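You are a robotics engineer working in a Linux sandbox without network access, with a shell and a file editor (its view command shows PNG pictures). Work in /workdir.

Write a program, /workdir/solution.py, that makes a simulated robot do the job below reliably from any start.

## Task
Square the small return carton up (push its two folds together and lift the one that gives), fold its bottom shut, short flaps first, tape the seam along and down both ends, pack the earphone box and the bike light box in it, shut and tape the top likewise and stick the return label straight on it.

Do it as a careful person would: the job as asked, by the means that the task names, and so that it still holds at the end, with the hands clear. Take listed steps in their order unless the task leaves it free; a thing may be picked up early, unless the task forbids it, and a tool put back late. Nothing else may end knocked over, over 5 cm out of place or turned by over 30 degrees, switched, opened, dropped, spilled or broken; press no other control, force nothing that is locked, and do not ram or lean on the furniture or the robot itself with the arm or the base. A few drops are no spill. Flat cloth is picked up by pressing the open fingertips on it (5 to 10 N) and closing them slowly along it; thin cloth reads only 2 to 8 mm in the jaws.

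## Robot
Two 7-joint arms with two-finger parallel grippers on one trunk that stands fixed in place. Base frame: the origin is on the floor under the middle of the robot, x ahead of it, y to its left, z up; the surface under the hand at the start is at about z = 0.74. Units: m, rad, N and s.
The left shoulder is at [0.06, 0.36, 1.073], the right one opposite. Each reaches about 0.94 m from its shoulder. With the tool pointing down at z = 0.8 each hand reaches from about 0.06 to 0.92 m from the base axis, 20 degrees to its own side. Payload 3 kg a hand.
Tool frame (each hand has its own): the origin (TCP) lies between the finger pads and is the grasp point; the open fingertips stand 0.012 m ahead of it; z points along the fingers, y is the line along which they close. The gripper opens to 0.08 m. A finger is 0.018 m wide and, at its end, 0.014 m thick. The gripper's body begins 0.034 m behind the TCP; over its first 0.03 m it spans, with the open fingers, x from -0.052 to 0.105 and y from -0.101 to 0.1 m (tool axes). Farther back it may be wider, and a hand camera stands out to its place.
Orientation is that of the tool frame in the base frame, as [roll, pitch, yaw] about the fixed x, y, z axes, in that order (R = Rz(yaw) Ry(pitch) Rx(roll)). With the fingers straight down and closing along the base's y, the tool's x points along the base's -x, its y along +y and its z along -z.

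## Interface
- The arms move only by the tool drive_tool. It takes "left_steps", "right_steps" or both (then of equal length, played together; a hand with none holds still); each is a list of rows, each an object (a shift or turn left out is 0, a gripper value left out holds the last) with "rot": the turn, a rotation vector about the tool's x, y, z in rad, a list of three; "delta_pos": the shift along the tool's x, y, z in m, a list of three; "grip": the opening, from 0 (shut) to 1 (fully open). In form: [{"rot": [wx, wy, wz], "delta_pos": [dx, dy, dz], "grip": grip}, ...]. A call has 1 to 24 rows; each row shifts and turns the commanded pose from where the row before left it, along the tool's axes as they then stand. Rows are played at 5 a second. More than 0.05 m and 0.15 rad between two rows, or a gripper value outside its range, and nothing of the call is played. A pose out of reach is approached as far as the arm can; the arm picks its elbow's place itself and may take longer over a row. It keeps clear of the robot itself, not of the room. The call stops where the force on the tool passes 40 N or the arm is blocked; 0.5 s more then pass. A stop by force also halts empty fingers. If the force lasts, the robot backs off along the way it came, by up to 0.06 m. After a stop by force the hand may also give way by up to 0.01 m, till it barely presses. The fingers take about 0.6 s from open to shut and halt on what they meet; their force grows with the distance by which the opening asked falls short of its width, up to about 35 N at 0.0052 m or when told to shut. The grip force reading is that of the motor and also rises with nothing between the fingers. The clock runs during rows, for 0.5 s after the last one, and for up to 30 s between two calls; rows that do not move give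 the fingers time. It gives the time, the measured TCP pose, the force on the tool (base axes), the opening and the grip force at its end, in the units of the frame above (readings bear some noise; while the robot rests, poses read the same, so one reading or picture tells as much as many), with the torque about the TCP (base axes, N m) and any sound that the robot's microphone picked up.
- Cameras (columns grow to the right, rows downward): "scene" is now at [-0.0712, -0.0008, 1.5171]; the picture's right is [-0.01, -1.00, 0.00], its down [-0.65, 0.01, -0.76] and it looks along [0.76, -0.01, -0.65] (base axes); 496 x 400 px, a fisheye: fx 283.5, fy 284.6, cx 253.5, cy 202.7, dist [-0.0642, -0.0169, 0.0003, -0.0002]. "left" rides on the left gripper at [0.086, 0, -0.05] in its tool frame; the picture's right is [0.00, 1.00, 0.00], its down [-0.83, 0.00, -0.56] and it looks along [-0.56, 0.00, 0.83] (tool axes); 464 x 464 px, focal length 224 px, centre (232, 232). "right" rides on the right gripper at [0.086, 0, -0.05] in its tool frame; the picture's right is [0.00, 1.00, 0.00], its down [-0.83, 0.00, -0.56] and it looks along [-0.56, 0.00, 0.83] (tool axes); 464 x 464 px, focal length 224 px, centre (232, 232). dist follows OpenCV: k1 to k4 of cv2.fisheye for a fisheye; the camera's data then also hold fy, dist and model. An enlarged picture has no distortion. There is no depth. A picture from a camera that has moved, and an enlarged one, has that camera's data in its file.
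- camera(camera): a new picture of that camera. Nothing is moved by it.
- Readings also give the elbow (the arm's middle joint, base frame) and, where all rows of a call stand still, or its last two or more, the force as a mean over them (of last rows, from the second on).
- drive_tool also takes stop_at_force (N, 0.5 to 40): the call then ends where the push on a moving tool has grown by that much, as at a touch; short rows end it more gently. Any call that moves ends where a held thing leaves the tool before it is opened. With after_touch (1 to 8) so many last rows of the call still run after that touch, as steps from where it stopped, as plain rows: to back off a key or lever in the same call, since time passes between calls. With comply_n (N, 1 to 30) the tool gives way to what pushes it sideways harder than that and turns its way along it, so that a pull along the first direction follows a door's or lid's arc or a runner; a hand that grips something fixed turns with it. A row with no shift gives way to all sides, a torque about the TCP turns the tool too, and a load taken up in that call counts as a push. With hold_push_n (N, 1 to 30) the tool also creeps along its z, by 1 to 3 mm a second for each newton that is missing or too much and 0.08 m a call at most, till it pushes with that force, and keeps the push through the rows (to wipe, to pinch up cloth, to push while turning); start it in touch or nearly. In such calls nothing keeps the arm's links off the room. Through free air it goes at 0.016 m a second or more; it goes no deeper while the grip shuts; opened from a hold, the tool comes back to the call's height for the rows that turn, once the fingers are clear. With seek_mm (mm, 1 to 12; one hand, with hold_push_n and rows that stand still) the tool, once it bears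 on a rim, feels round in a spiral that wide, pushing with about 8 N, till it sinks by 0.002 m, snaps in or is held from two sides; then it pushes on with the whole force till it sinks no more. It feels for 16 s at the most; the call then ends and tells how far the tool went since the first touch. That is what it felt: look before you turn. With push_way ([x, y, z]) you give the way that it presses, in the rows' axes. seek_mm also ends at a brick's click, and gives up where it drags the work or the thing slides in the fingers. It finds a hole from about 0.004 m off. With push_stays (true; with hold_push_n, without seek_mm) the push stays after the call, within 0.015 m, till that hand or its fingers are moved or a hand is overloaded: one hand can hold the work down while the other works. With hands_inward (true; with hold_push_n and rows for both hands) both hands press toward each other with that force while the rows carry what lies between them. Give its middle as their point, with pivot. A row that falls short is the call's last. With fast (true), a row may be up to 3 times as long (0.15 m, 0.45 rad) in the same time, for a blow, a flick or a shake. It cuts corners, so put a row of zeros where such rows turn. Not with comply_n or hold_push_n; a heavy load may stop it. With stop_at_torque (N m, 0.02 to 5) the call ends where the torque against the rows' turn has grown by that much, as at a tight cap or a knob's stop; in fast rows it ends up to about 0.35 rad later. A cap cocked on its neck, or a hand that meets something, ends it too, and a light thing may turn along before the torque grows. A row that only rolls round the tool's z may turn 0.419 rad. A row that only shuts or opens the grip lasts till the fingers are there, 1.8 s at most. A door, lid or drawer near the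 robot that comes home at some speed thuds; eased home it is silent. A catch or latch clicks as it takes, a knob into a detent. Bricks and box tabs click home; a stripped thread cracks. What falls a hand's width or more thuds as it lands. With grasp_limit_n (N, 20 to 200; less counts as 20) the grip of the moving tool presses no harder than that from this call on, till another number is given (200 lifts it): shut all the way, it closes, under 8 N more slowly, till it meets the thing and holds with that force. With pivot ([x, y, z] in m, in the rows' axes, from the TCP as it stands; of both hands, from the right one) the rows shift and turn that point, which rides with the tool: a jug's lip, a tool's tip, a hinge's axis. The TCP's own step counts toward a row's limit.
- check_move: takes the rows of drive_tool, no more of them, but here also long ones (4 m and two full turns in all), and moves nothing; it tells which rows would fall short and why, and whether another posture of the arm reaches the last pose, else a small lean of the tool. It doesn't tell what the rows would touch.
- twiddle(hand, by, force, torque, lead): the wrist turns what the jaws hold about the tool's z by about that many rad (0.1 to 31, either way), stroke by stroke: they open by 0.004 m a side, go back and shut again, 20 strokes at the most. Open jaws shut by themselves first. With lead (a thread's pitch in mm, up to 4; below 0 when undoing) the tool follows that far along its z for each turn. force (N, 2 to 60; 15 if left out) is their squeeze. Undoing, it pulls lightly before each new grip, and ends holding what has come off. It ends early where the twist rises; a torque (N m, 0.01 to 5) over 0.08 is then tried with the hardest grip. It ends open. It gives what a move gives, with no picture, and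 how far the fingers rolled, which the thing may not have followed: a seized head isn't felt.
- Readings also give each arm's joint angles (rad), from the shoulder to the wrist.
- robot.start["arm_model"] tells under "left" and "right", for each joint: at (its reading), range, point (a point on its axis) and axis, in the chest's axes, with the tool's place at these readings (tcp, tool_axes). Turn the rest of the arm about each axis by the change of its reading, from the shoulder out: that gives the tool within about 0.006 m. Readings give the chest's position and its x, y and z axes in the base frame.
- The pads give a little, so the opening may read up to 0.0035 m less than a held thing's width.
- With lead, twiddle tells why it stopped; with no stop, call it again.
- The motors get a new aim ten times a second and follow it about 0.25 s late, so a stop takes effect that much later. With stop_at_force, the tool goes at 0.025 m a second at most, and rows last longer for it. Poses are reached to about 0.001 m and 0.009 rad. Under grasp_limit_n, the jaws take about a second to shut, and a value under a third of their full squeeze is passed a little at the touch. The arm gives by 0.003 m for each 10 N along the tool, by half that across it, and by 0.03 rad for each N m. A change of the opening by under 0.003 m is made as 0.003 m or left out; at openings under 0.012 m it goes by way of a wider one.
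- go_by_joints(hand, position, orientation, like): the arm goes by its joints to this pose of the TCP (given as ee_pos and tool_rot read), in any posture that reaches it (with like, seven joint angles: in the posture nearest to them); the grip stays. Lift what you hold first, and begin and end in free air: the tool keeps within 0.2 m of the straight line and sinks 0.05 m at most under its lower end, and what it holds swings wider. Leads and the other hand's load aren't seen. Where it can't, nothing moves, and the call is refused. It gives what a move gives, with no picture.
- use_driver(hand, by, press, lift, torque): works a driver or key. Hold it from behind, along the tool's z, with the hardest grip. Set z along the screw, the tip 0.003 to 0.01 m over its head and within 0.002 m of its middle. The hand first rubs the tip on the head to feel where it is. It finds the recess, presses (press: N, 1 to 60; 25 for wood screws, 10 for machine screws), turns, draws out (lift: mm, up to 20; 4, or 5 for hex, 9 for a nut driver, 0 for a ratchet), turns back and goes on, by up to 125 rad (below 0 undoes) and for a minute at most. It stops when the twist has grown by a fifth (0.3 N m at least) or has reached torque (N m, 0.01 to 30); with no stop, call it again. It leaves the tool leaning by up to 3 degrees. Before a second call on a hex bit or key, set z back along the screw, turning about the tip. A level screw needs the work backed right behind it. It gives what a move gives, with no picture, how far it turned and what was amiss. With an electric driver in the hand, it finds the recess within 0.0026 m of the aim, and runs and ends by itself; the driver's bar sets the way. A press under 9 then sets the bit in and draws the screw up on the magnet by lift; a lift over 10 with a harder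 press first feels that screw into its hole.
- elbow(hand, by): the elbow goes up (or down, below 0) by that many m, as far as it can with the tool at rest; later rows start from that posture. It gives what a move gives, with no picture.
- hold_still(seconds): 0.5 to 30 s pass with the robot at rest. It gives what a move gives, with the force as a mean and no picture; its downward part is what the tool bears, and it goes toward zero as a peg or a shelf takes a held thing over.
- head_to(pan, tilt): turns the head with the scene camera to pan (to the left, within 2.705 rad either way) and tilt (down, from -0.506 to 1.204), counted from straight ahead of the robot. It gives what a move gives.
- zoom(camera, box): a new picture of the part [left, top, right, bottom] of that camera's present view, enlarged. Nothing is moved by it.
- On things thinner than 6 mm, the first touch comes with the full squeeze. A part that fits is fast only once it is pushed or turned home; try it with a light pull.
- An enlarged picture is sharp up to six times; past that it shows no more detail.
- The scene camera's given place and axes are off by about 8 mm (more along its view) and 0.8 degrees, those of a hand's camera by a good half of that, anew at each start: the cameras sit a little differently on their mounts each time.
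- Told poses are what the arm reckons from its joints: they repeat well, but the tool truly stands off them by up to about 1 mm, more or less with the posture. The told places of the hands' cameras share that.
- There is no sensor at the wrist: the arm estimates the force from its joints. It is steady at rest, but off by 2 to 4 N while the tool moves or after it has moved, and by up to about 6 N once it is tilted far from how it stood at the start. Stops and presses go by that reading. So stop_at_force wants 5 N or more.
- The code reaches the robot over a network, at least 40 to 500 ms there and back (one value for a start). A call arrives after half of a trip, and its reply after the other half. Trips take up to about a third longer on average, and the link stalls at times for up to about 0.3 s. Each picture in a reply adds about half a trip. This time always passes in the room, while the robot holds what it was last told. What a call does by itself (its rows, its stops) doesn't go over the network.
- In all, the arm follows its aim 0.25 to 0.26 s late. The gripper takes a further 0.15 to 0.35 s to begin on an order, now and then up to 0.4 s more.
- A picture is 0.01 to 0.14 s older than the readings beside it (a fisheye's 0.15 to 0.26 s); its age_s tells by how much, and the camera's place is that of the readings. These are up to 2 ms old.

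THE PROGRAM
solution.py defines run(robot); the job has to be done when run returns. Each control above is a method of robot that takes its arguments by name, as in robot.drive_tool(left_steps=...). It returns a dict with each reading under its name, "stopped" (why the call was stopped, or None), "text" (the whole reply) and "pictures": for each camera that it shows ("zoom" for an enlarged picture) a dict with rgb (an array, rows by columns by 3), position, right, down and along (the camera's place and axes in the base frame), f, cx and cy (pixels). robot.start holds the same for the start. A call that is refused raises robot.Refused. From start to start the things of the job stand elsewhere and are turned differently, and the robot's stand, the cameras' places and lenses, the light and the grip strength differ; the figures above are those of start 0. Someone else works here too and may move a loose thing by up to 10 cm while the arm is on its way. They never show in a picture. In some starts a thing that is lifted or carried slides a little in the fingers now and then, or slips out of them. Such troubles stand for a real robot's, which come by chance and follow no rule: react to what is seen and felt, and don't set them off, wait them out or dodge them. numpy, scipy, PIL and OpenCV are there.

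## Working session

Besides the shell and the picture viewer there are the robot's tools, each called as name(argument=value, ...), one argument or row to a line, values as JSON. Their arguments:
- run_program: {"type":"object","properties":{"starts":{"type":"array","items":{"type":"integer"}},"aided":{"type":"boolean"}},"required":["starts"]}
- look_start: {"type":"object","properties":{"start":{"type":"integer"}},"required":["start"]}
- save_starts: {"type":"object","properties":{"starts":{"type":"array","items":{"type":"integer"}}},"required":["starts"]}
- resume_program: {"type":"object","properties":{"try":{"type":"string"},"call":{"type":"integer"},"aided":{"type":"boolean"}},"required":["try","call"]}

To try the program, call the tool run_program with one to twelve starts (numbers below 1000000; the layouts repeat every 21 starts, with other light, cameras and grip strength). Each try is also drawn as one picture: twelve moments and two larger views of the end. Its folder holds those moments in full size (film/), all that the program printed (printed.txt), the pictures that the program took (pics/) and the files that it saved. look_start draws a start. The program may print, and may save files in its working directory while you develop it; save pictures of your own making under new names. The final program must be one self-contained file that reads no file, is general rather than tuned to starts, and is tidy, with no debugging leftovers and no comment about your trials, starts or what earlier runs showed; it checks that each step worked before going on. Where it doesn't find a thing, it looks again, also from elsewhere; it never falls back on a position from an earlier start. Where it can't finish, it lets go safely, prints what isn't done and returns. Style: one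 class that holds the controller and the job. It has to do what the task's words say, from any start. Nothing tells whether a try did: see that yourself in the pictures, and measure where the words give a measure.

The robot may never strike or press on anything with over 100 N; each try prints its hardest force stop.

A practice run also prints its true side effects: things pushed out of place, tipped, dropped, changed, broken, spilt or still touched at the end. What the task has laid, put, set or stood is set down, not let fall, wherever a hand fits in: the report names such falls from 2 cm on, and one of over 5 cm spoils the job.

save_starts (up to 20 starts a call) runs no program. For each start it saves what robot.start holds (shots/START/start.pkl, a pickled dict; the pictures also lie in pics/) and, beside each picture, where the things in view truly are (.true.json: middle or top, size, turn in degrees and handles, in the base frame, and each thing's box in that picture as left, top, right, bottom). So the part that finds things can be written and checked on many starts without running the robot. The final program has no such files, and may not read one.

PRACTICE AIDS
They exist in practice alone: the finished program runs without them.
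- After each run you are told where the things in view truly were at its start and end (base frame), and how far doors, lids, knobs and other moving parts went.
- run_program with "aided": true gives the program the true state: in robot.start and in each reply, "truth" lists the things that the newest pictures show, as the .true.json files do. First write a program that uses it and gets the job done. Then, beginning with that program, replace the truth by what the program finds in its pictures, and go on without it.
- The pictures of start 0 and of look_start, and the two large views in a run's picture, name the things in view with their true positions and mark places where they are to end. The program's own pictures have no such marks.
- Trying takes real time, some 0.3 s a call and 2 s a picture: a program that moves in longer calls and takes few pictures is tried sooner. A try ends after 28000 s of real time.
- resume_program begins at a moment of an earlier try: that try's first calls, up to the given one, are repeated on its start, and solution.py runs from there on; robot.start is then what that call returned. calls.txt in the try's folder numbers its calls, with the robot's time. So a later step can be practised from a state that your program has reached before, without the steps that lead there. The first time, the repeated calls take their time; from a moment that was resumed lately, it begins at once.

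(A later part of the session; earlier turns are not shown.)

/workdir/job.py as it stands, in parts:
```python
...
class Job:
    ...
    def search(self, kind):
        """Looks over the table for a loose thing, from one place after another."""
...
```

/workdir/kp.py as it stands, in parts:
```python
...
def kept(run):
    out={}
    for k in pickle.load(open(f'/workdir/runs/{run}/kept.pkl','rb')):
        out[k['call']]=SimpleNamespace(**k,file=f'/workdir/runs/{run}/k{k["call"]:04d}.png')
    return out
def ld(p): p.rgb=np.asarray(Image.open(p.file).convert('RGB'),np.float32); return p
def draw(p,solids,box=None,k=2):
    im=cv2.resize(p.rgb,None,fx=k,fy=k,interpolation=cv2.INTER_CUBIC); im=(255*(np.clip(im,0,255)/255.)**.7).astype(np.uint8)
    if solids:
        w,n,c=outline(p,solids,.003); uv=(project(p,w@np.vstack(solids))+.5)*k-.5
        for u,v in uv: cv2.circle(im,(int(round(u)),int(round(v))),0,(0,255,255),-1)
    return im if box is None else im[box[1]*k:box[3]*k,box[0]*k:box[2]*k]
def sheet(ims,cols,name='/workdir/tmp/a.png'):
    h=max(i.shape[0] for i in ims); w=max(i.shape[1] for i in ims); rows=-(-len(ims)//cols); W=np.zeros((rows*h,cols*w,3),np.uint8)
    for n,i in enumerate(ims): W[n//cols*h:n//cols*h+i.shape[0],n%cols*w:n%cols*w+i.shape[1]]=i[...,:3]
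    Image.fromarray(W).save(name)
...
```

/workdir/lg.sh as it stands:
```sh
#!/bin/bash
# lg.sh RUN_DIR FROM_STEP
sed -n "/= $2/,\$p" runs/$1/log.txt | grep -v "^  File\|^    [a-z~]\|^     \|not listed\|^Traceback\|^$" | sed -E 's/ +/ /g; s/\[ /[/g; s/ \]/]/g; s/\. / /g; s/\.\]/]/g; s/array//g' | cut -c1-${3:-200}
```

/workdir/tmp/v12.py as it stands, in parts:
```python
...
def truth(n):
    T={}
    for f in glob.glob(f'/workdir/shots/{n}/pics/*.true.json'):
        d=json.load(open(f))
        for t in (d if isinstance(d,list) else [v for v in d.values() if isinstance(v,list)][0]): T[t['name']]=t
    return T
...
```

View /workdir/runs/065_start1/film.png

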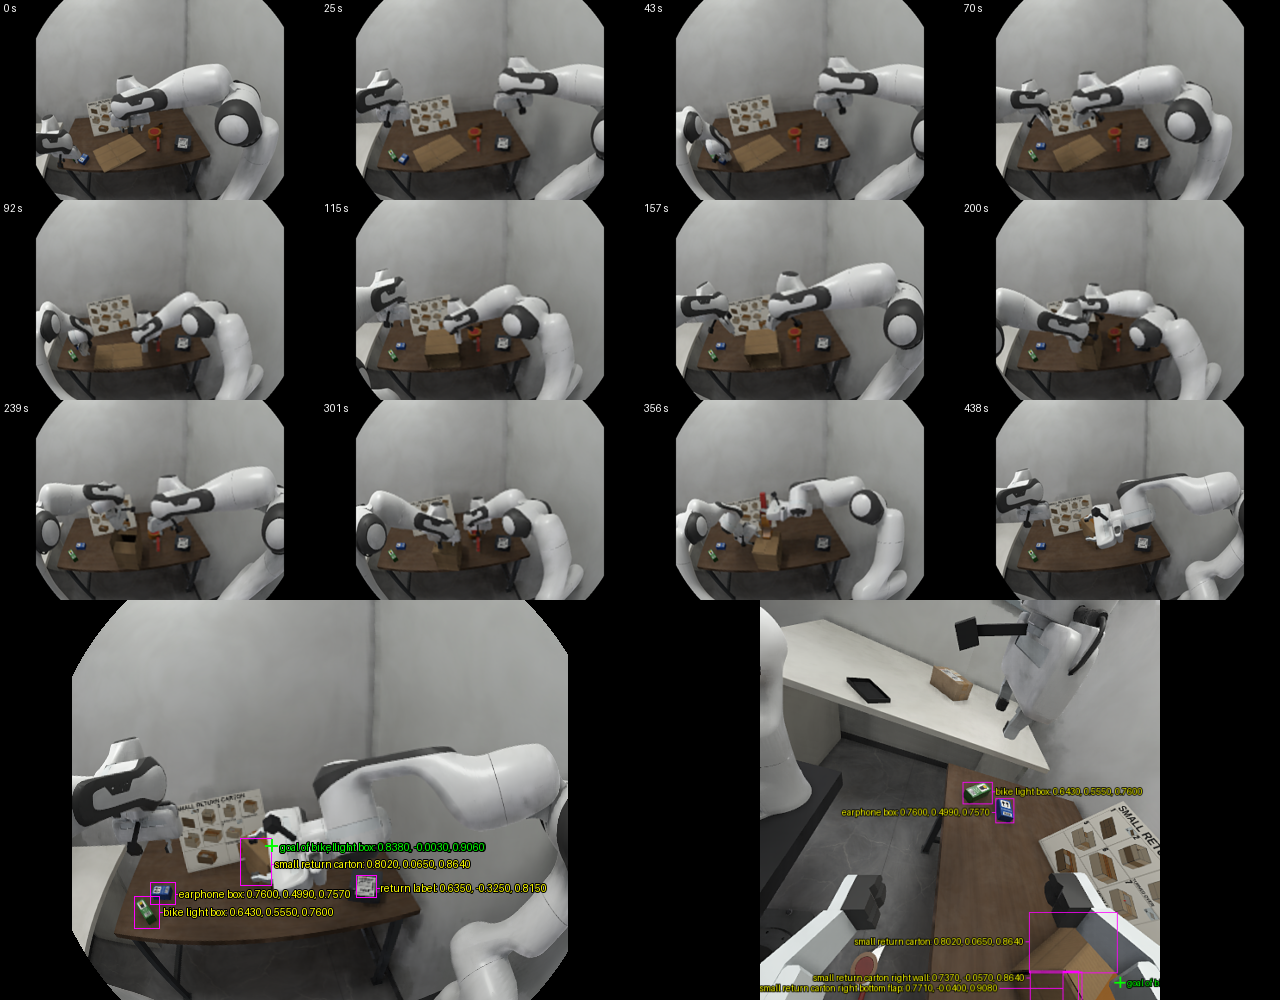

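```bash
cd /workdir && cat > tmp/elb.py <<'E'
import sys,re
run=sys.argv[1]; a,b=int(sys.argv[2]),int(sys.argv[3]); hand=sys.argv[4] if len(sys.argv)>4 else 'right'
t=open(f'/workdir/runs/{run}/text.txt').read().split('### ')[1:]
for s in t:
    n=int(s.split()[0])
    if a<=n<=b:
        g=lambda k:(re.search(hand+'_'+k+r': (\[.*?\])',s) or [0,''])[1]
        if g('ee_pos'): print(n,s.split()[1],'p',g('ee_pos'),'r',g('tool_rot'),'q',g('joint angles'),'e',g('elbow'))
E
python3 tmp/elb.py 065_start1 146 182; cat el.sh; for s in 8 3 16 2 5 6 10 13 19; do echo $s $(grep -m1 "see tape gun" runs/065_start$s/log.txt | sed 's/.*: (\([^)]*\)).*/\1/') $(grep "^elbow" runs/065_start$s/log.txt | sed 's/elbow//'); done
```

```text
146 drive_tool p [0.7464, -0.1617, 0.7682] r [3.14, -0.002, 2.98] q [0.283, 0.929, -0.002, 1.452, 0.005, 0.763, 0.44] e [0.35, -0.276, 1.1961]
147 drive_tool p [0.7627, -0.1565, 0.9402] r [2.51, -1.122, 2.231] q [-0.243, 0.813, 0.398, 1.499, 1.086, 1.127, 0.707] e [0.341, -0.3971, 1.235]
148 drive_tool p [0.7627, -0.1572, 0.9698] r [2.517, -1.117, 2.225] q [-0.248, 0.761, 0.4, 1.51, 1.08, 1.141, 0.747] e [0.3321, -0.3961, 1.2502]
150 drive_tool p [0.7871, 0.0326, 1.0491] r [1.339, -1.463, -3.107] q [-0.091, 0.895, 0.628, 1.342, 1.511, 0.894, 0.787] e [0.3521, -0.3381, 1.2179]
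151 drive_tool p [0.7735, 0.0353, 1.0488] r [1.339, -1.463, -3.107] q [-0.112, 0.86, 0.646, 1.408, 1.543, 0.885, 0.749] e [0.3459, -0.342, 1.229]
152 drive_tool p [0.7558, 0.0377, 1.0488] r [1.382, -1.436, 3.128] q [-0.136, 0.817, 0.67, 1.491, 1.587, 0.873, 0.674] e [0.3391, -0.3469, 1.2418]
153 drive_tool p [0.7541, 0.0377, 1.0488] r [1.396, -1.429, 3.115] q [-0.14, 0.812, 0.672, 1.499, 1.59, 0.873, 0.663] e [0.3382, -0.3469, 1.244]
154 drive_tool p [0.7537, 0.0375, 1.0723] r [1.402, -1.431, 3.11] q [-0.145, 0.773, 0.679, 1.503, 1.585, 0.867, 0.702] e [0.3309, -0.3469, 1.254]
155 drive_tool p [0.7531, 0.0379, 1.0965] r [1.414, -1.431, 3.1] q [-0.147, 0.737, 0.684, 1.503, 1.58, 0.862, 0.744] e [0.3239, -0.3459, 1.2639]
156 drive_tool p [0.7513, 0.0399, 1.116] r [1.339, -1.454, -3.105] q [-0.148, 0.71, 0.691, 1.501, 1.576, 0.862, 0.798] e [0.319, -0.3459, 1.2712]
157 drive_tool p [0.7601, 0.038, 1.1224] r [-0.065, -1.545, -1.709] q [-0.138, 0.719, 0.682, 1.468, 1.564, 0.855, 0.937] e [0.3211, -0.344, 1.2681]
158 drive_tool p [0.7604, 0.0381, 1.1184] r [-0.011, -1.545, -1.763] q [-0.138, 0.726, 0.681, 1.466, 1.564, 0.855, 0.929] e [0.322, -0.3439, 1.267]
159 drive_tool p [0.7512, 0.0405, 1.1155] r [-1.224, -1.497, -0.544] q [-0.147, 0.709, 0.691, 1.503, 1.58, 0.857, 0.977] e [0.319, -0.345, 1.271]
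160 drive_tool p [0.7392, 0.0429, 1.1117] r [-1.403, -1.424, -0.365] q [-0.162, 0.684, 0.705, 1.553, 1.613, 0.85, 1.016] e [0.3139, -0.347, 1.278]
161 drive_tool p [0.7395, 0.043, 1.1116] r [-1.407, -1.422, -0.363] q [-0.162, 0.684, 0.705, 1.553, 1.613, 0.852, 1.018] e [0.3139, -0.347, 1.278]
162 drive_tool p [0.7395, 0.0426, 1.1114] r [-1.407, -1.419, -0.363] q [-0.162, 0.684, 0.707, 1.555, 1.614, 0.85, 1.019] e [0.3139, -0.347, 1.278]
163 drive_tool p [0.7393, 0.0426, 1.1114] r [-1.409, -1.419, -0.361] q [-0.164, 0.684, 0.707, 1.555, 1.614, 0.85, 1.019] e [0.3141, -0.3481, 1.278]
164 drive_tool p [0.739, 0.0426, 1.1114] r [-1.41, -1.421, -0.36] q [-0.162, 0.684, 0.707, 1.555, 1.613, 0.85, 1.019] e [0.3139, -0.3468, 1.278]
165 drive_tool p [0.739, 0.0426, 1.1114] r [-1.41, -1.421, -0.36] q [-0.162, 0.684, 0.707, 1.555, 1.613, 0.85, 1.019] e [0.3139, -0.3468, 1.278]
166 drive_tool p [0.6933, 0.0521, 1.1153] r [-1.213, -1.494, -0.559] q [-0.213, 0.574, 0.761, 1.721, 1.728, 0.848, 0.853] e [0.2888, -0.3511, 1.306]
167 drive_tool p [0.6485, 0.0612, 1.1183] r [0.269, -1.55, -2.037] q [-0.25, 0.464, 0.806, 1.864, 1.829, 0.859, 0.714] e [0.261, -0.35, 1.3302]
168 drive_tool p [0.6028, 0.0701, 1.1202] r [1.321, -1.483, -3.089] q [-0.278, 0.349, 0.852, 2.0, 1.946, 0.883, 0.578] e [0.23, -0.3439, 1.351]
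169 drive_tool p [0.5675, 0.0772, 1.1208] r [1.363, -1.458, -3.131] q [-0.291, 0.258, 0.883, 2.098, 2.037, 0.913, 0.515] e [0.2039, -0.3369, 1.365]
170 drive_tool p [0.5361, 0.0829, 1.1205] r [1.369, -1.457, -3.138] q [-0.298, 0.169, 0.911, 2.182, 2.115, 0.941, 0.497] e [0.1781, -0.328, 1.376]
171 drive_tool p [0.445, 0.1011, 1.1122] r [1.524, -1.046, 2.999] q [-0.243, -0.075, 0.953, 2.396, 2.33, 1.037, 0.065] e [0.099, -0.3, 1.392]
172 drive_tool p [0.3643, 0.1167, 1.0573] r [1.552, -0.578, 2.972] q [-0.183, -0.101, 1.047, 2.55, 2.538, 1.084, -0.569] e [0.0821, -0.2909, 1.392]
173 drive_tool p [0.3158, 0.1262, 0.9739] r [1.563, -0.115, 2.966] q [-0.143, 0.265, 1.061, 2.585, 2.597, 1.1, -1.443] e [0.1909, -0.3059, 1.367]
174 drive_tool p [0.3063, 0.1281, 0.889] r [1.574, 0.241, 2.969] q [0.073, 0.564, 0.789, 2.525, 2.524, 1.182, -2.016] e [0.273, -0.286, 1.3091]
175 drive_tool p [0.3124, 0.1275, 0.8891] r [1.574, 0.243, 2.97] q [0.07, 0.564, 0.782, 2.515, 2.51, 1.176, -2.007] e [0.274, -0.287, 1.3092]
176 drive_tool p [0.3125, 0.1271, 0.8656] r [1.574, 0.251, 2.972] q [0.103, 0.642, 0.728, 2.485, 2.478, 1.199, -2.056] e [0.2919, -0.281, 1.2891]
177 drive_tool p [0.3123, 0.1266, 0.842] r [1.574, 0.249, 2.974] q [0.129, 0.719, 0.681, 2.454, 2.445, 1.218, -2.089] e [0.3071, -0.275, 1.2691]
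178 drive_tool p [0.3438, 0.1202, 0.9987] r [1.553, -0.662, 2.978] q [-0.421, 0.312, 1.288, 2.546, 2.512, 1.004, -0.874] e [0.2008, -0.3359, 1.3669]
179 drive_tool p [0.4029, 0.108, 1.1433] r [1.47, -1.246, 3.044] q [-0.995, 0.527, 1.899, 2.374, 2.368, 0.574, -0.162] e [0.2002, -0.4319, 1.359]
180 drive_tool p [0.4444, 0.0659, 1.1341] r [1.929, -1.243, 2.677] q [-1.059, 0.595, 1.895, 2.349, 1.929, 0.417, 0.199] e [0.204, -0.457, 1.3491]
181 drive_tool p [0.4389, 0.0693, 1.1735] r [1.958, -1.241, 2.653] q [-1.145, 0.581, 2.03, 2.33, 1.855, 0.37, 0.349] e [0.1861, -0.4589, 1.3569]
182 drive_tool p [0.4384, 0.0698, 1.1737] r [1.957, -1.241, 2.654] q [-1.143, 0.581, 2.032, 2.33, 1.857, 0.37, 0.347] e [0.1861, -0.4589, 1.3569]
#!/bin/bash
# el.sh RUN FROM TO [hand]
H=${4:-right}
awk -v a=$2 -v b=$3 -v H=$H '/^###/{c=$2;k=$3;seen=0} $0~H"_ee_pos"{p=$2$3$4} $0~H"_joint"{j=$3$4$5$6$7$8$9} $0~H"_elbow"{if(c>=a&&c<=b&&j!=lj){print c,substr(k,1,5),p,"el",$2$3$4,j};lj=j}' runs/$1/text.txt
8 0.758 -0.285 7.3 (-0.3809, 13) (-0.3809, 24) (-0.3961, 85) (-0.4129, 100) (-0.389, 118) (-0.4259, 193) (-0.382, 224) (-0.382, 236) (-0.3829, 298) (-0.447, 368) (-0.3841, 411)
3 0.718 -0.259 0.9 (-0.3799, 6) (-0.378, 29) (-0.3862, 95) (-0.4111, 110) (-0.3871, 128) (-0.415, 213) (-0.3808, 308) (-0.3829, 342) (-0.3841, 410)
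16 0.751 -0.319 -3.9 (-0.387, 13) (-0.387, 24) (-0.4071, 98) (-0.4101, 115) (-0.387, 133) (-0.4599, 206) (-0.383, 297) (-0.382, 309) (-0.3829, 371) (-0.466, 434)
2 0.704 -0.256 11.6 (-0.378, 15) (-0.378, 23) (-0.39, 85) (-0.411, 101) (-0.3881, 119) (-0.41, 194) (-0.3831, 225) (-0.3822, 237) (-0.3829, 299) (-0.432, 370) (-0.403, 395)
5 0.747 -0.176 7.5 (-0.392, 1) (-0.3841, 23) (-0.3841, 62) (-0.4109, 105) (-0.3861, 123) (-0.4211, 201) (-0.382, 232) (-0.379, 244) (-0.378, 306) (-0.4231, 378) (-0.3842, 421)
6 0.714 -0.243 10.3 (-0.3819, 13) (-0.3819, 24) (-0.3932, 82) (-0.4109, 98) (-0.3859, 116) (-0.4931, 252) (-0.3829, 284) (-0.3831, 296) (-0.387, 358) (-0.4248, 421) (-0.4402, 504)
10 0.762 -0.251 4.9 (-0.381, 6) (-0.3791, 24) (-0.3851, 107) (-0.4108, 123) (-0.3848, 141) (-0.4398, 272) (-0.3821, 298) (-0.3829, 315) (-0.3859, 377) (-0.442, 448) (-0.4021, 502)
13 0.876 -0.217 1.3 (-0.3811, 13) (-0.38, 24) (-0.3771, 64) (-0.411, 98) (-0.388, 116) (-0.4162, 236) (-0.3829, 263) (-0.3818, 280) (-0.3871, 342) (-0.4301, 445) (-0.386, 488)
19 0.719 -0.259 0.8 (-0.38, 6) (-0.3789, 29) (-0.3861, 94) (-0.4111, 110) (-0.389, 128) (-0.4331, 201) (-0.3841, 288) (-0.3831, 345) (-0.3881, 390) (-0.4388, 453) (-0.387, 536)
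```

```bash
cd /workdir && ./lg.sh 065_start3 tape1 150 | sed -n 8,40p | sed -E 's/: l e.* r e/: r e/'; python3 tmp/elb.py 065_start3 262 268; grep -A12 "^### 267 " runs/065_start3/text.txt | cut -c1-200 | head -8; python3 - <<'E'
import sys; sys.path.insert(0,'/workdir')
from kp import *
K=kept('065_start3'); K2=kept('065_start16')
print(K[275].truth.get('red tape gun'))
sheet([draw(ld(K[275]),None,k=1),draw(ld(K[279]),None,k=1),draw(ld(K2[517]),None,k=1),draw(ld(K2[513]),None,k=1)],4)
E
```

```text
[346 #171] gun gripped: r e[-0.6 -0 1.7] F[1 -0 3] w21.8 grip 41.8 0.2
[353 #174] gun slide [2.6 -3.9 -4.3] 0.72:
[360 #177] press 0.0080 4.3: r e[2.4 -1.4 1.3] F[7 -2 -6] w21.8
[361 #178] press 0.0098 4.9: r e[3.2 -1.8 1.5] F[8 -3 -6] w21.8
[363 #179] roll [0.124 -0.033 6] 0.0098 5.4 heard: rip: r e[2.7 -2.6 1.2] F[6 -5 -7] w21.8
[365 #180] roll [0.124 -0.009 6] 0.0100 4.7 heard: rip: r e[2.7 -2.4 1.7] F[6 -2 -6] w22.2
[371 #183] press 0.0010 4.5: r e[0.5 -0.4 2.6] F[1 -3 -2] w21.8
[372 #184] press 0.0024 8.7: r e[0.3 -0.4 3.8] F[2 -3 2] w21.8
[374 #185] roll [0.08 0.014 -4] 0.0024 9.8 heard: rip: r e[0.1 -0.4 3.6] F[3 -1 4] w21.8
[376 #186] roll [0.055 0.014 -8] 0.0019 8.2 heard: rip: r e[0.7 0.1 3.2] F[3 -1 2] w21.8
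[385 #191] press 0.0019 6.5: r e[0.2 0.1 3] F[2 -2 0] w21.8
[386 #192] press 0.0025 6.5: r e[0.2 0.1 3.6] F[2 -2 0] w21.8
[388 #193] press 0.0031 8.5: r e[0.1 0.1 4.3] F[2 -2 2] w21.8
[391 #194] roll [0.023 0.014 -3.707] 0.0031 9.9 heard: rip: r e[0.8 0.1 4.5] F[4 -4 4] w21.8
[394 #195] roll [-0.009 0.014 0.587] 0.0026 10.9 heard: rip, rip: r e[0.2 0.3 3.8] F[1 -2 5] w21.8
[398 #196] roll [-0.042 0.014 4.88] 0.0019 8.7 heard: rip, rip: r e[0.7 -0.2 3.1] F[3 -1 2] w21.8
[400 #197] roll [-0.074 0.014 6] 0.0017 8.7 heard: rip: r e[0.5 -0.7 2.8] F[3 -2 2] w21.8
[403 #198] roll [-0.106 0.014 6] 0.0016 9.4 heard: rip: r e[0.9 -0.9 2.7] F[2 -3 3] w21.8
[425 #203] press 0.0012 7.3: r e[-1.8 -0 0.5] F[-6 -4 -5] w21.8
[427 #204] roll [-0.124 -0.033 104] 0.0012 6.6 : r e[-1.8 0.2 0.8] F[-5 -2 -4] w21.8
[432 #207] roll [-0.124 -0.033 104] 0.0032 6.3 : r e[-2.8 0.5 0.3] F[-5 -2 -4] w21.8
[438 #210] roll [-0.124 -0.033 104] 0.0052 6.8 : r e[-3.3 1 0.3] F[-6 -2 -3] w21.8
 !! MISHAP the tape does not take on the near end ['lay_strip', 'tape_near_end']
[447 #214] gun slide [3.1 -4 -5.8] 0.68:
[453 #216] gun back: r e[-0.1 -0.5 2.4] F[1 1 -3] w21.8
 > search ('tape gun',) #224
[468 #226] see tape gun 0.63 0.99 True: (0.716 -0.235 3.7)
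[472 #230] match 0.90 ('bottom up', (90, 90, 90, 90)):
[472 #230] found carton: (0.650 0.009 -13.0) | bb=90.2 fb=90.2 lb=89.9 lw=88.1 rb=89.9 | d[-1.1 -2.2] -0.3
[472 #230] taped ['far end', 'seam']:
 > straighten #230
[480 #233] between the hands: r e[0 -1.8 -0.7] F[1 -6 -0] w80.0
[491 #240] match 0.88 ('bottom up', (90, 90, 90, 90)):
262 drive_tool p [0.347, 0.092, 0.8665] r [1.576, 0.244, 2.868] q [0.272, 0.508, 0.504, 2.552, 2.567, 1.323, -1.941] e [0.258, -0.263, 1.3139]
263 drive_tool p [0.3469, 0.092, 0.8438] r [1.576, 0.244, 2.869] q [0.284, 0.59, 0.473, 2.519, 2.541, 1.349, -1.979] e [0.2769, -0.2569, 1.295]
264 drive_tool p [0.3776, 0.0818, 1.001] r [1.55, -0.66, 2.875] q [0.079, 0.052, 0.717, 2.621, 2.594, 1.152, -0.698] e [0.1339, -0.3, 1.3849]
265 drive_tool p [0.4352, 0.0639, 1.144] r [1.477, -1.25, 2.932] q [0.077, -0.269, 0.62, 2.506, 2.428, 0.988, 0.33] e [0.0372, -0.314, 1.3951]
266 drive_tool p [0.5441, -0.084, 1.1225] r [2.509, -1.119, 2.232] q [-0.143, -0.086, 0.374, 2.272, 1.433, 1.183, 0.747] e [0.113, -0.337, 1.3938]
267 drive_tool p [0.7366, -0.1996, 0.9881] r [2.522, -1.114, 2.22] q [-0.246, 0.63, 0.286, 1.635, 1.143, 1.237, 0.691] e [0.308, -0.398, 1.2819]
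268 drive_tool p [0.7365, -0.1995, 0.9881] r [2.522, -1.112, 2.22] q [-0.246, 0.63, 0.286, 1.635, 1.143, 1.237, 0.691] e [0.308, -0.398, 1.2819]
### 267 drive_tool {'right_steps': 12} 
 clock: 567.9
left_ee_pos: [0.7095, 0.0762, 0.8904]
left_tool_rot: [-2.249, 0.0, 2.834]
left_ft_force: [0.7, 1.4, 4.2]
left_torque: [0.12, -0.13, 0.18]
left_grip_width: 0.08
left_finger_force: 0.1
None
```

View /workdir/tmp/a.png

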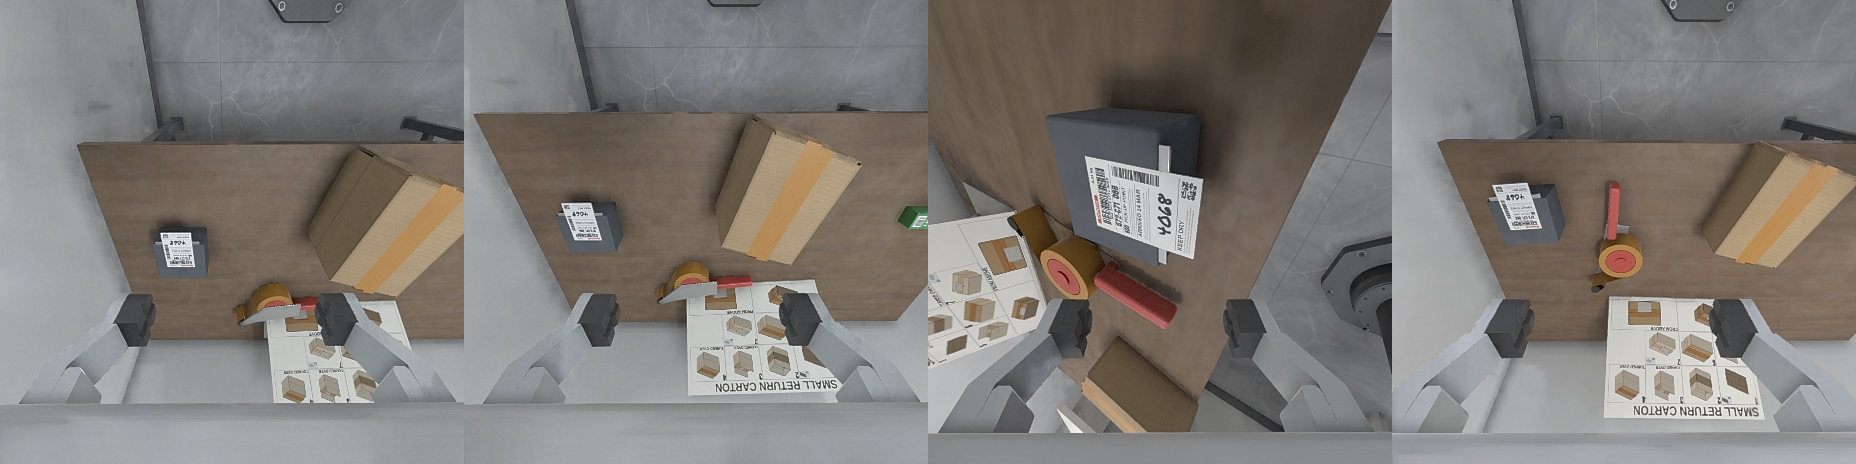

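```bash
cd /workdir && awk '/^###/{c=$2} /^heard/{print c,$0}' runs/065_start3/text.txt | sed -n 1,40p | tr '\n' ';'; echo; for s in 8 16 2 5 6 10 13 19; do echo "== $s"; awk '/^###/{c=$2} /^heard.*snap/{printf "%s ",c}' runs/065_start$s/text.txt; echo; grep -o "#[0-9]*\] away[^:]*" runs/065_start$s/log.txt | tr '\n' ' '; echo; grep "gun slide\|gun gripped\|taped\|  > push\|  > str\|  > tow\|label seen" runs/065_start$s/log.txt | sed -E 's/: l e.*grip/ grip/; s/ +/ /g' | cut -c1-100| tr '\n' ';'; echo; done
```

```text
179 heard: rip;180 heard: rip;181 heard: rip;185 heard: rip;186 heard: rip;194 heard: rip;195 heard: rip, rip;196 heard: rip, rip;197 heard: rip;198 heard: rip;203 heard: rip;211 heard: snap;253 heard: rip;255 heard: rip, rip;256 heard: rip;261 heard: rip;262 heard: rip;263 heard: rip;265 heard: snap;267 heard: thud;
== 8
191 339 364 366 
#191] away heard #366] away heard 
 > push_folds_together #69;[311 #155] gun gripped grip 35.2 0.1;[318 #158] gun slide [ 1.9 0.2 -13.8] 0.92:;[405 #194] gun slide [ 1.6 0.6 -14.5] 0.92:;[429 #206] taped ['far end', 'near end', 'seam']:;[697 #332] gun gripped grip 35.3 0.0;[704 #335] gun slide [ 1. 0.4 -12.5] 0.91:;[788 #369] gun slide [ 0.7 0.7 -13.7] 0.91:;[812 #382] taped ['far end', 'near end', 'seam']:;[881 #417] label seen [-4.3 0. ] -0.2 1.00: true [-2.9 -1.4 -3. ] -1.0 tilt 0 [0.84, 0.84];[909 #434] label seen [-4.7 0.3] 0.1 1.00: true [-2.8 -0.7 -3. ] -0.6 tilt 0 [0.84, 0.84];
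== 16
204 265 430 432 491 493 
#204] away heard #265] away heard #432] away heard #493] away heard 
 > push_folds_together #83;[406 #176] gun gripped grip 28.1 0.1;[413 #179] gun slide [ 1.3 0.6 -12.5] 0.93:;[497 #207] gun slide [ 1.1 0.3 -11.1] 0.92:;[523 #219] taped ['near end', 'seam']:; > push_round (92,) #219; > push_round (92,) #229;[601 #247] gun gripped grip 28.1 0.5;[608 #250] gun slide [ 1. 1. -13.] 0.93:;[669 #268] gun slide [ 0.4 0.5 -9.3] 0.93:;[694 #279] taped ['far end', 'near end', 'seam']:;[1004 #405] gun gripped grip 28.0 0.0;[1011 #408] gun slide [ 0.7 0.2 -9.7] 0.96:;[1094 #435] gun slide [ 0.7 0.4 -8. ] 1.00:;[1124 #448] taped ['near end', 'seam']:; > push_round (92,) #448; > push_round (np.float64(84.27521096515991),) #458;[1201 #476] gun gripped grip 27.6 0.1;[1208 #479] gun slide [ 1.2 0.6 -11.1] 0.93:;[1267 #496] gun slide [ 0.5 0.2 -7.4] 0.99:;[1294 #509] taped ['far end', 'near end', 'seam']:;[1364 #546] label seen [-2.5 8.7] 0.5 0.17: true [ 142.4 -532.5 -28. ] 21.9 tilt 0 [0.814, 0.816];[1433 #582] label seen [0.1 8.9] 0.4 0.15: true [ 142.3 -532.5 -28. ] 21.9 tilt 0 [0.814, 0.816];[1501 #618] label seen [1.2 9. ] 0.3 0.18: true [ 141.5 -532.3 -28. ] 21.8 tilt 0 [0.814, 0.816];
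== 2
192 342 366 368 
#192] away heard #368] away heard 
 > push_folds_together #70;[333 #156] gun gripped grip 38.6 0.0;[342 #160] gun slide [ 1.1 0.9 -12.5] 0.92:;[433 #195] gun slide [ 0.7 1.1 -13.2] 0.92:;[457 #207] taped ['far end', 'near end', 'seam']:;[746 #333] gun gripped grip 39.2 0.1;[754 #337] gun slide [ 0.7 0.7 -12.4] 0.92:;[843 #371] gun slide [ 0.8 1. -12.8] 0.92:;[870 #384] taped ['far end', 'near end', 'seam']:;[941 #419] label seen [-3.9 1. ] 0.5 0.92: true [-2.3 -1.3 -3. ] 0.5 tilt 0 [0.84, 0.84];[972 #436] label seen [-4.1 1. ] 0.6 0.92: true [-2.3 -1. -3. ] 0.6 tilt 0 [0.84, 0.84];
== 5
199 348 374 376 
#199] away heard #376] away heard 
 > push_folds_together #74;[344 #159] gun gripped grip 33.9 0.0;[350 #162] gun slide [ 1.3 -0.1 -13.7] 0.73:;[450 #202] gun slide [-0.3 -0.5 -9.5] 0.88:;[476 #214] taped ['far end', 'near end', 'seam']:;[765 #340] gun gripped grip 34.0 0.0;[772 #343] gun slide [ -0.3 0.3 -11.8] 0.91:;[865 #379] gun slide [ -0.2 0.5 -12.3] 0.73:;[892 #392] taped ['far end', 'near end', 'seam']:;[962 #427] label seen [-3.6 -0.3] 0.2 1.00: true [-2.9 -3. -1. ] -0.2 tilt 0 [0.84, 0.844];[993 #444] label seen [-4.5 -0.3] -0.1 1.00: true [-2. -2.8 -3. ] -0.3 tilt 0 [0.84, 0.84];
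== 6
189 251 417 419 477 479 
#189] away heard #251] away heard #419] away heard #479] away heard 
 > push_folds_together #67;[318 #159] gun gripped grip 24.3 0.1;[324 #162] gun slide [ 2.8 -0. -10.9] 0.91:;[402 #192] gun slide [ 3.2 0.6 -10.9] 0.92:;[425 #204] taped ['near end', 'seam']:; > push_round (92,) #204; > push_round (np.float64(91.95509241461174),) #214;[491 #232] gun gripped grip 24.1 1.3;[498 #235] gun slide [ 1.9 1.3 -12.5] 0.74:;[555 #254] gun slide [ 2.5 1.4 -14.8] 0.77:;[581 #266] taped ['far end', 'near end', 'seam']:;[849 #392] gun gripped grip 24.0 0.1;[856 #395] gun slide [ 2.2 0.9 -14.1] 0.74:;[929 #422] gun slide [ 2.2 1.1 -14.5] 0.74:;[954 #435] taped ['near end', 'seam']:; > push_round (92,) #435; > push_round (np.float64(84.06531131602397),) #444;[1023 #463] gun gripped grip 24.3 0.4;[1030 #466] gun slide [ 1.7 0.6 -12.7] 0.91:;[1081 #482] gun slide [ 1.8 1. -13.7] 0.73:;[1105 #495] taped ['far end', 'near end', 'seam']:;[1176 #530] label seen [-4.3 1.2] 0.5 0.92: true [-1.7 -0.9 -3. ] -0.2 tilt 0 [0.84, 0.841];[1204 #547] label seen [-3.7 1.4] 0.2 0.92: true [-1.8 -1.4 -3. ] -0.3 tilt 0 [0.84, 0.84];
== 10
206 270 420 444 446 
#206] away heard #270] away heard #446] away heard 
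 > push_folds_together #92;[360 #177] gun gripped grip 28.2 0.1;[367 #180] gun slide [ 0.8 0.6 -14.1] 0.92:;[444 #209] gun slide [ 0.8 0.7 -13.4] 0.89:;[467 #221] taped ['near end', 'seam']:; > push_round (92,) #221; > push_round (np.float64(88.14894294986341),) #231;[537 #249] gun gripped grip 28.0 0.0;[544 #252] gun slide [ 1.1 0.2 -12.6] 0.91:;[603 #273] gun slide [ 1. 0.7 -14.5] 0.91:;[626 #285] taped ['far end', 'near end', 'seam']:;[905 #411] gun gripped grip 28.0 0.0;[912 #414] gun slide [ 0.3 0.2 -12.9] 0.91:;[1000 #449] gun slide [ 0.9 0.7 -16. ] 0.91:;[1025 #462] taped ['far end', 'near end', 'seam']:; > push_round (92,) #463; > push_round (np.float64(80.66000603681209),) #473;[1134 #519] label seen [4.8 9.7] 0.4 0.19: true [ 291.4 -462.4 -28. ] 37.7 tilt 0 [0.814, 0.816];[1192 #555] label seen [7.2 9. ] 0.1 0.20: true [ 289.5 -463.7 -28. ] 37.6 tilt 0 [0.814, 0.816];[1262 #589] label seen [-2.6 2.5] 0.7 0.92: true [-1.2 -1.5 -3. ] 0.5 tilt 0 [0.84, 0.841];[1290 #606] label seen [-2.2 2.3] 0.6 0.99: true [-1.1 -1.3 -3. ] 0.5 tilt 0 [0.84, 0.841];
== 13
234 415 441 443 
#234] away heard #443] away heard 
 > push_folds_together #67;[310 #152] gun gripped grip 30.4 0.0;[346 #171] gun gripped: r e[ 0.2 -0.3 0.4] F[-2. -1. 1.] w22.0 grip 30.6 0.0;[366 #182] taped []:; > straighten #182;[402 #199] gun gripped grip 30.9 0.0;[409 #202] gun slide [ 0.4 0.5 -12.5] 0.76:;[497 #237] gun slide [ 0.5 0.6 -13.7] 0.76:;[523 #250] taped ['far end', 'near end', 'seam']:;[798 #376] gun gripped grip 31.3 0.1;[825 #389] gun gripped: r e[-0.5 -0.3 -0.2] F[-2. 1. 1.] w22.0 grip 30.8 0.2;[843 #399] taped []:;[861 #406] gun gripped grip 31.0 0.0;[868 #409] gun slide [ -0.8 0.8 -13.2] 0.92:;[960 #446] gun slide [ -0.8 0.9 -13. ] 0.76:;[988 #459] taped ['far end', 'near end', 'seam']:;[1060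 #494] label seen [-4.2 1. ] 0.9 0.94: true [-1.5 -0.5 -3. ] 0.1 tilt 0 [0.84, 0.84];[1090 #511] label seen [-4.2 1.1] 0.8 0.95: true [-1.4 -0.3 -3. ] 0.1 tilt 0 [0.84, 0.84];
== 19
199 260 449 451 509 511 
#199] away heard #260] away heard #451] away heard #511] away heard 
 > push_folds_together #79;[368 #171] gun gripped grip 20.5 0.0;[375 #174] gun slide [ 4. -1.3 -8.1] 0.69:;[455 #202] gun slide [ 6.1 1.2 -16.9] 0.93:;[480 #214] taped ['near end', 'seam']:; > push_round (92,) #214; > push_round (np.float64(91.56026803128445),) #223;[553 #242] gun gripped grip 21.1 0.5;[560 #245] gun slide [ 2.6 -1.2 -9. ] 0.89:;[617 #263] gun slide [ 2.6 -1.7 -9.4] 0.76:;[640 #275] taped ['far end', 'near end', 'seam']:;[971 #424] gun gripped grip 20.9 0.1;[978 #427] gun slide [ 2.1 -0.7 -7.8] 0.88:;[1055 #454] gun slide [ 3.7 -1.7 -9.5] 0.74:;[1081 #467] taped ['near end', 'seam']:; > push_round (92,) #467; > push_round (np.float64(81.59420046707024),) #476;[1155 #495] gun gripped grip 20.7 0.8;[1162 #498] gun slide [ 3.2 -1.7 -9.1] 0.77:;[1215 #514] gun slide [ 5.4 1. -18.7] 0.77:;[1241 #527] taped ['far end', 'near end', 'seam']:;[1314 #562] label seen [-4.6 0.9] 1.3 0.90: true [-2.9 -2.1 -3. ] 1.2 tilt 0 [0.84, 0.84];[1345 #579] label seen [-4.4 0.9] 1.3 0.92: true [-2.8 -2.1 -3. ] 1.2 tilt 0 [0.84, 0.84];
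```

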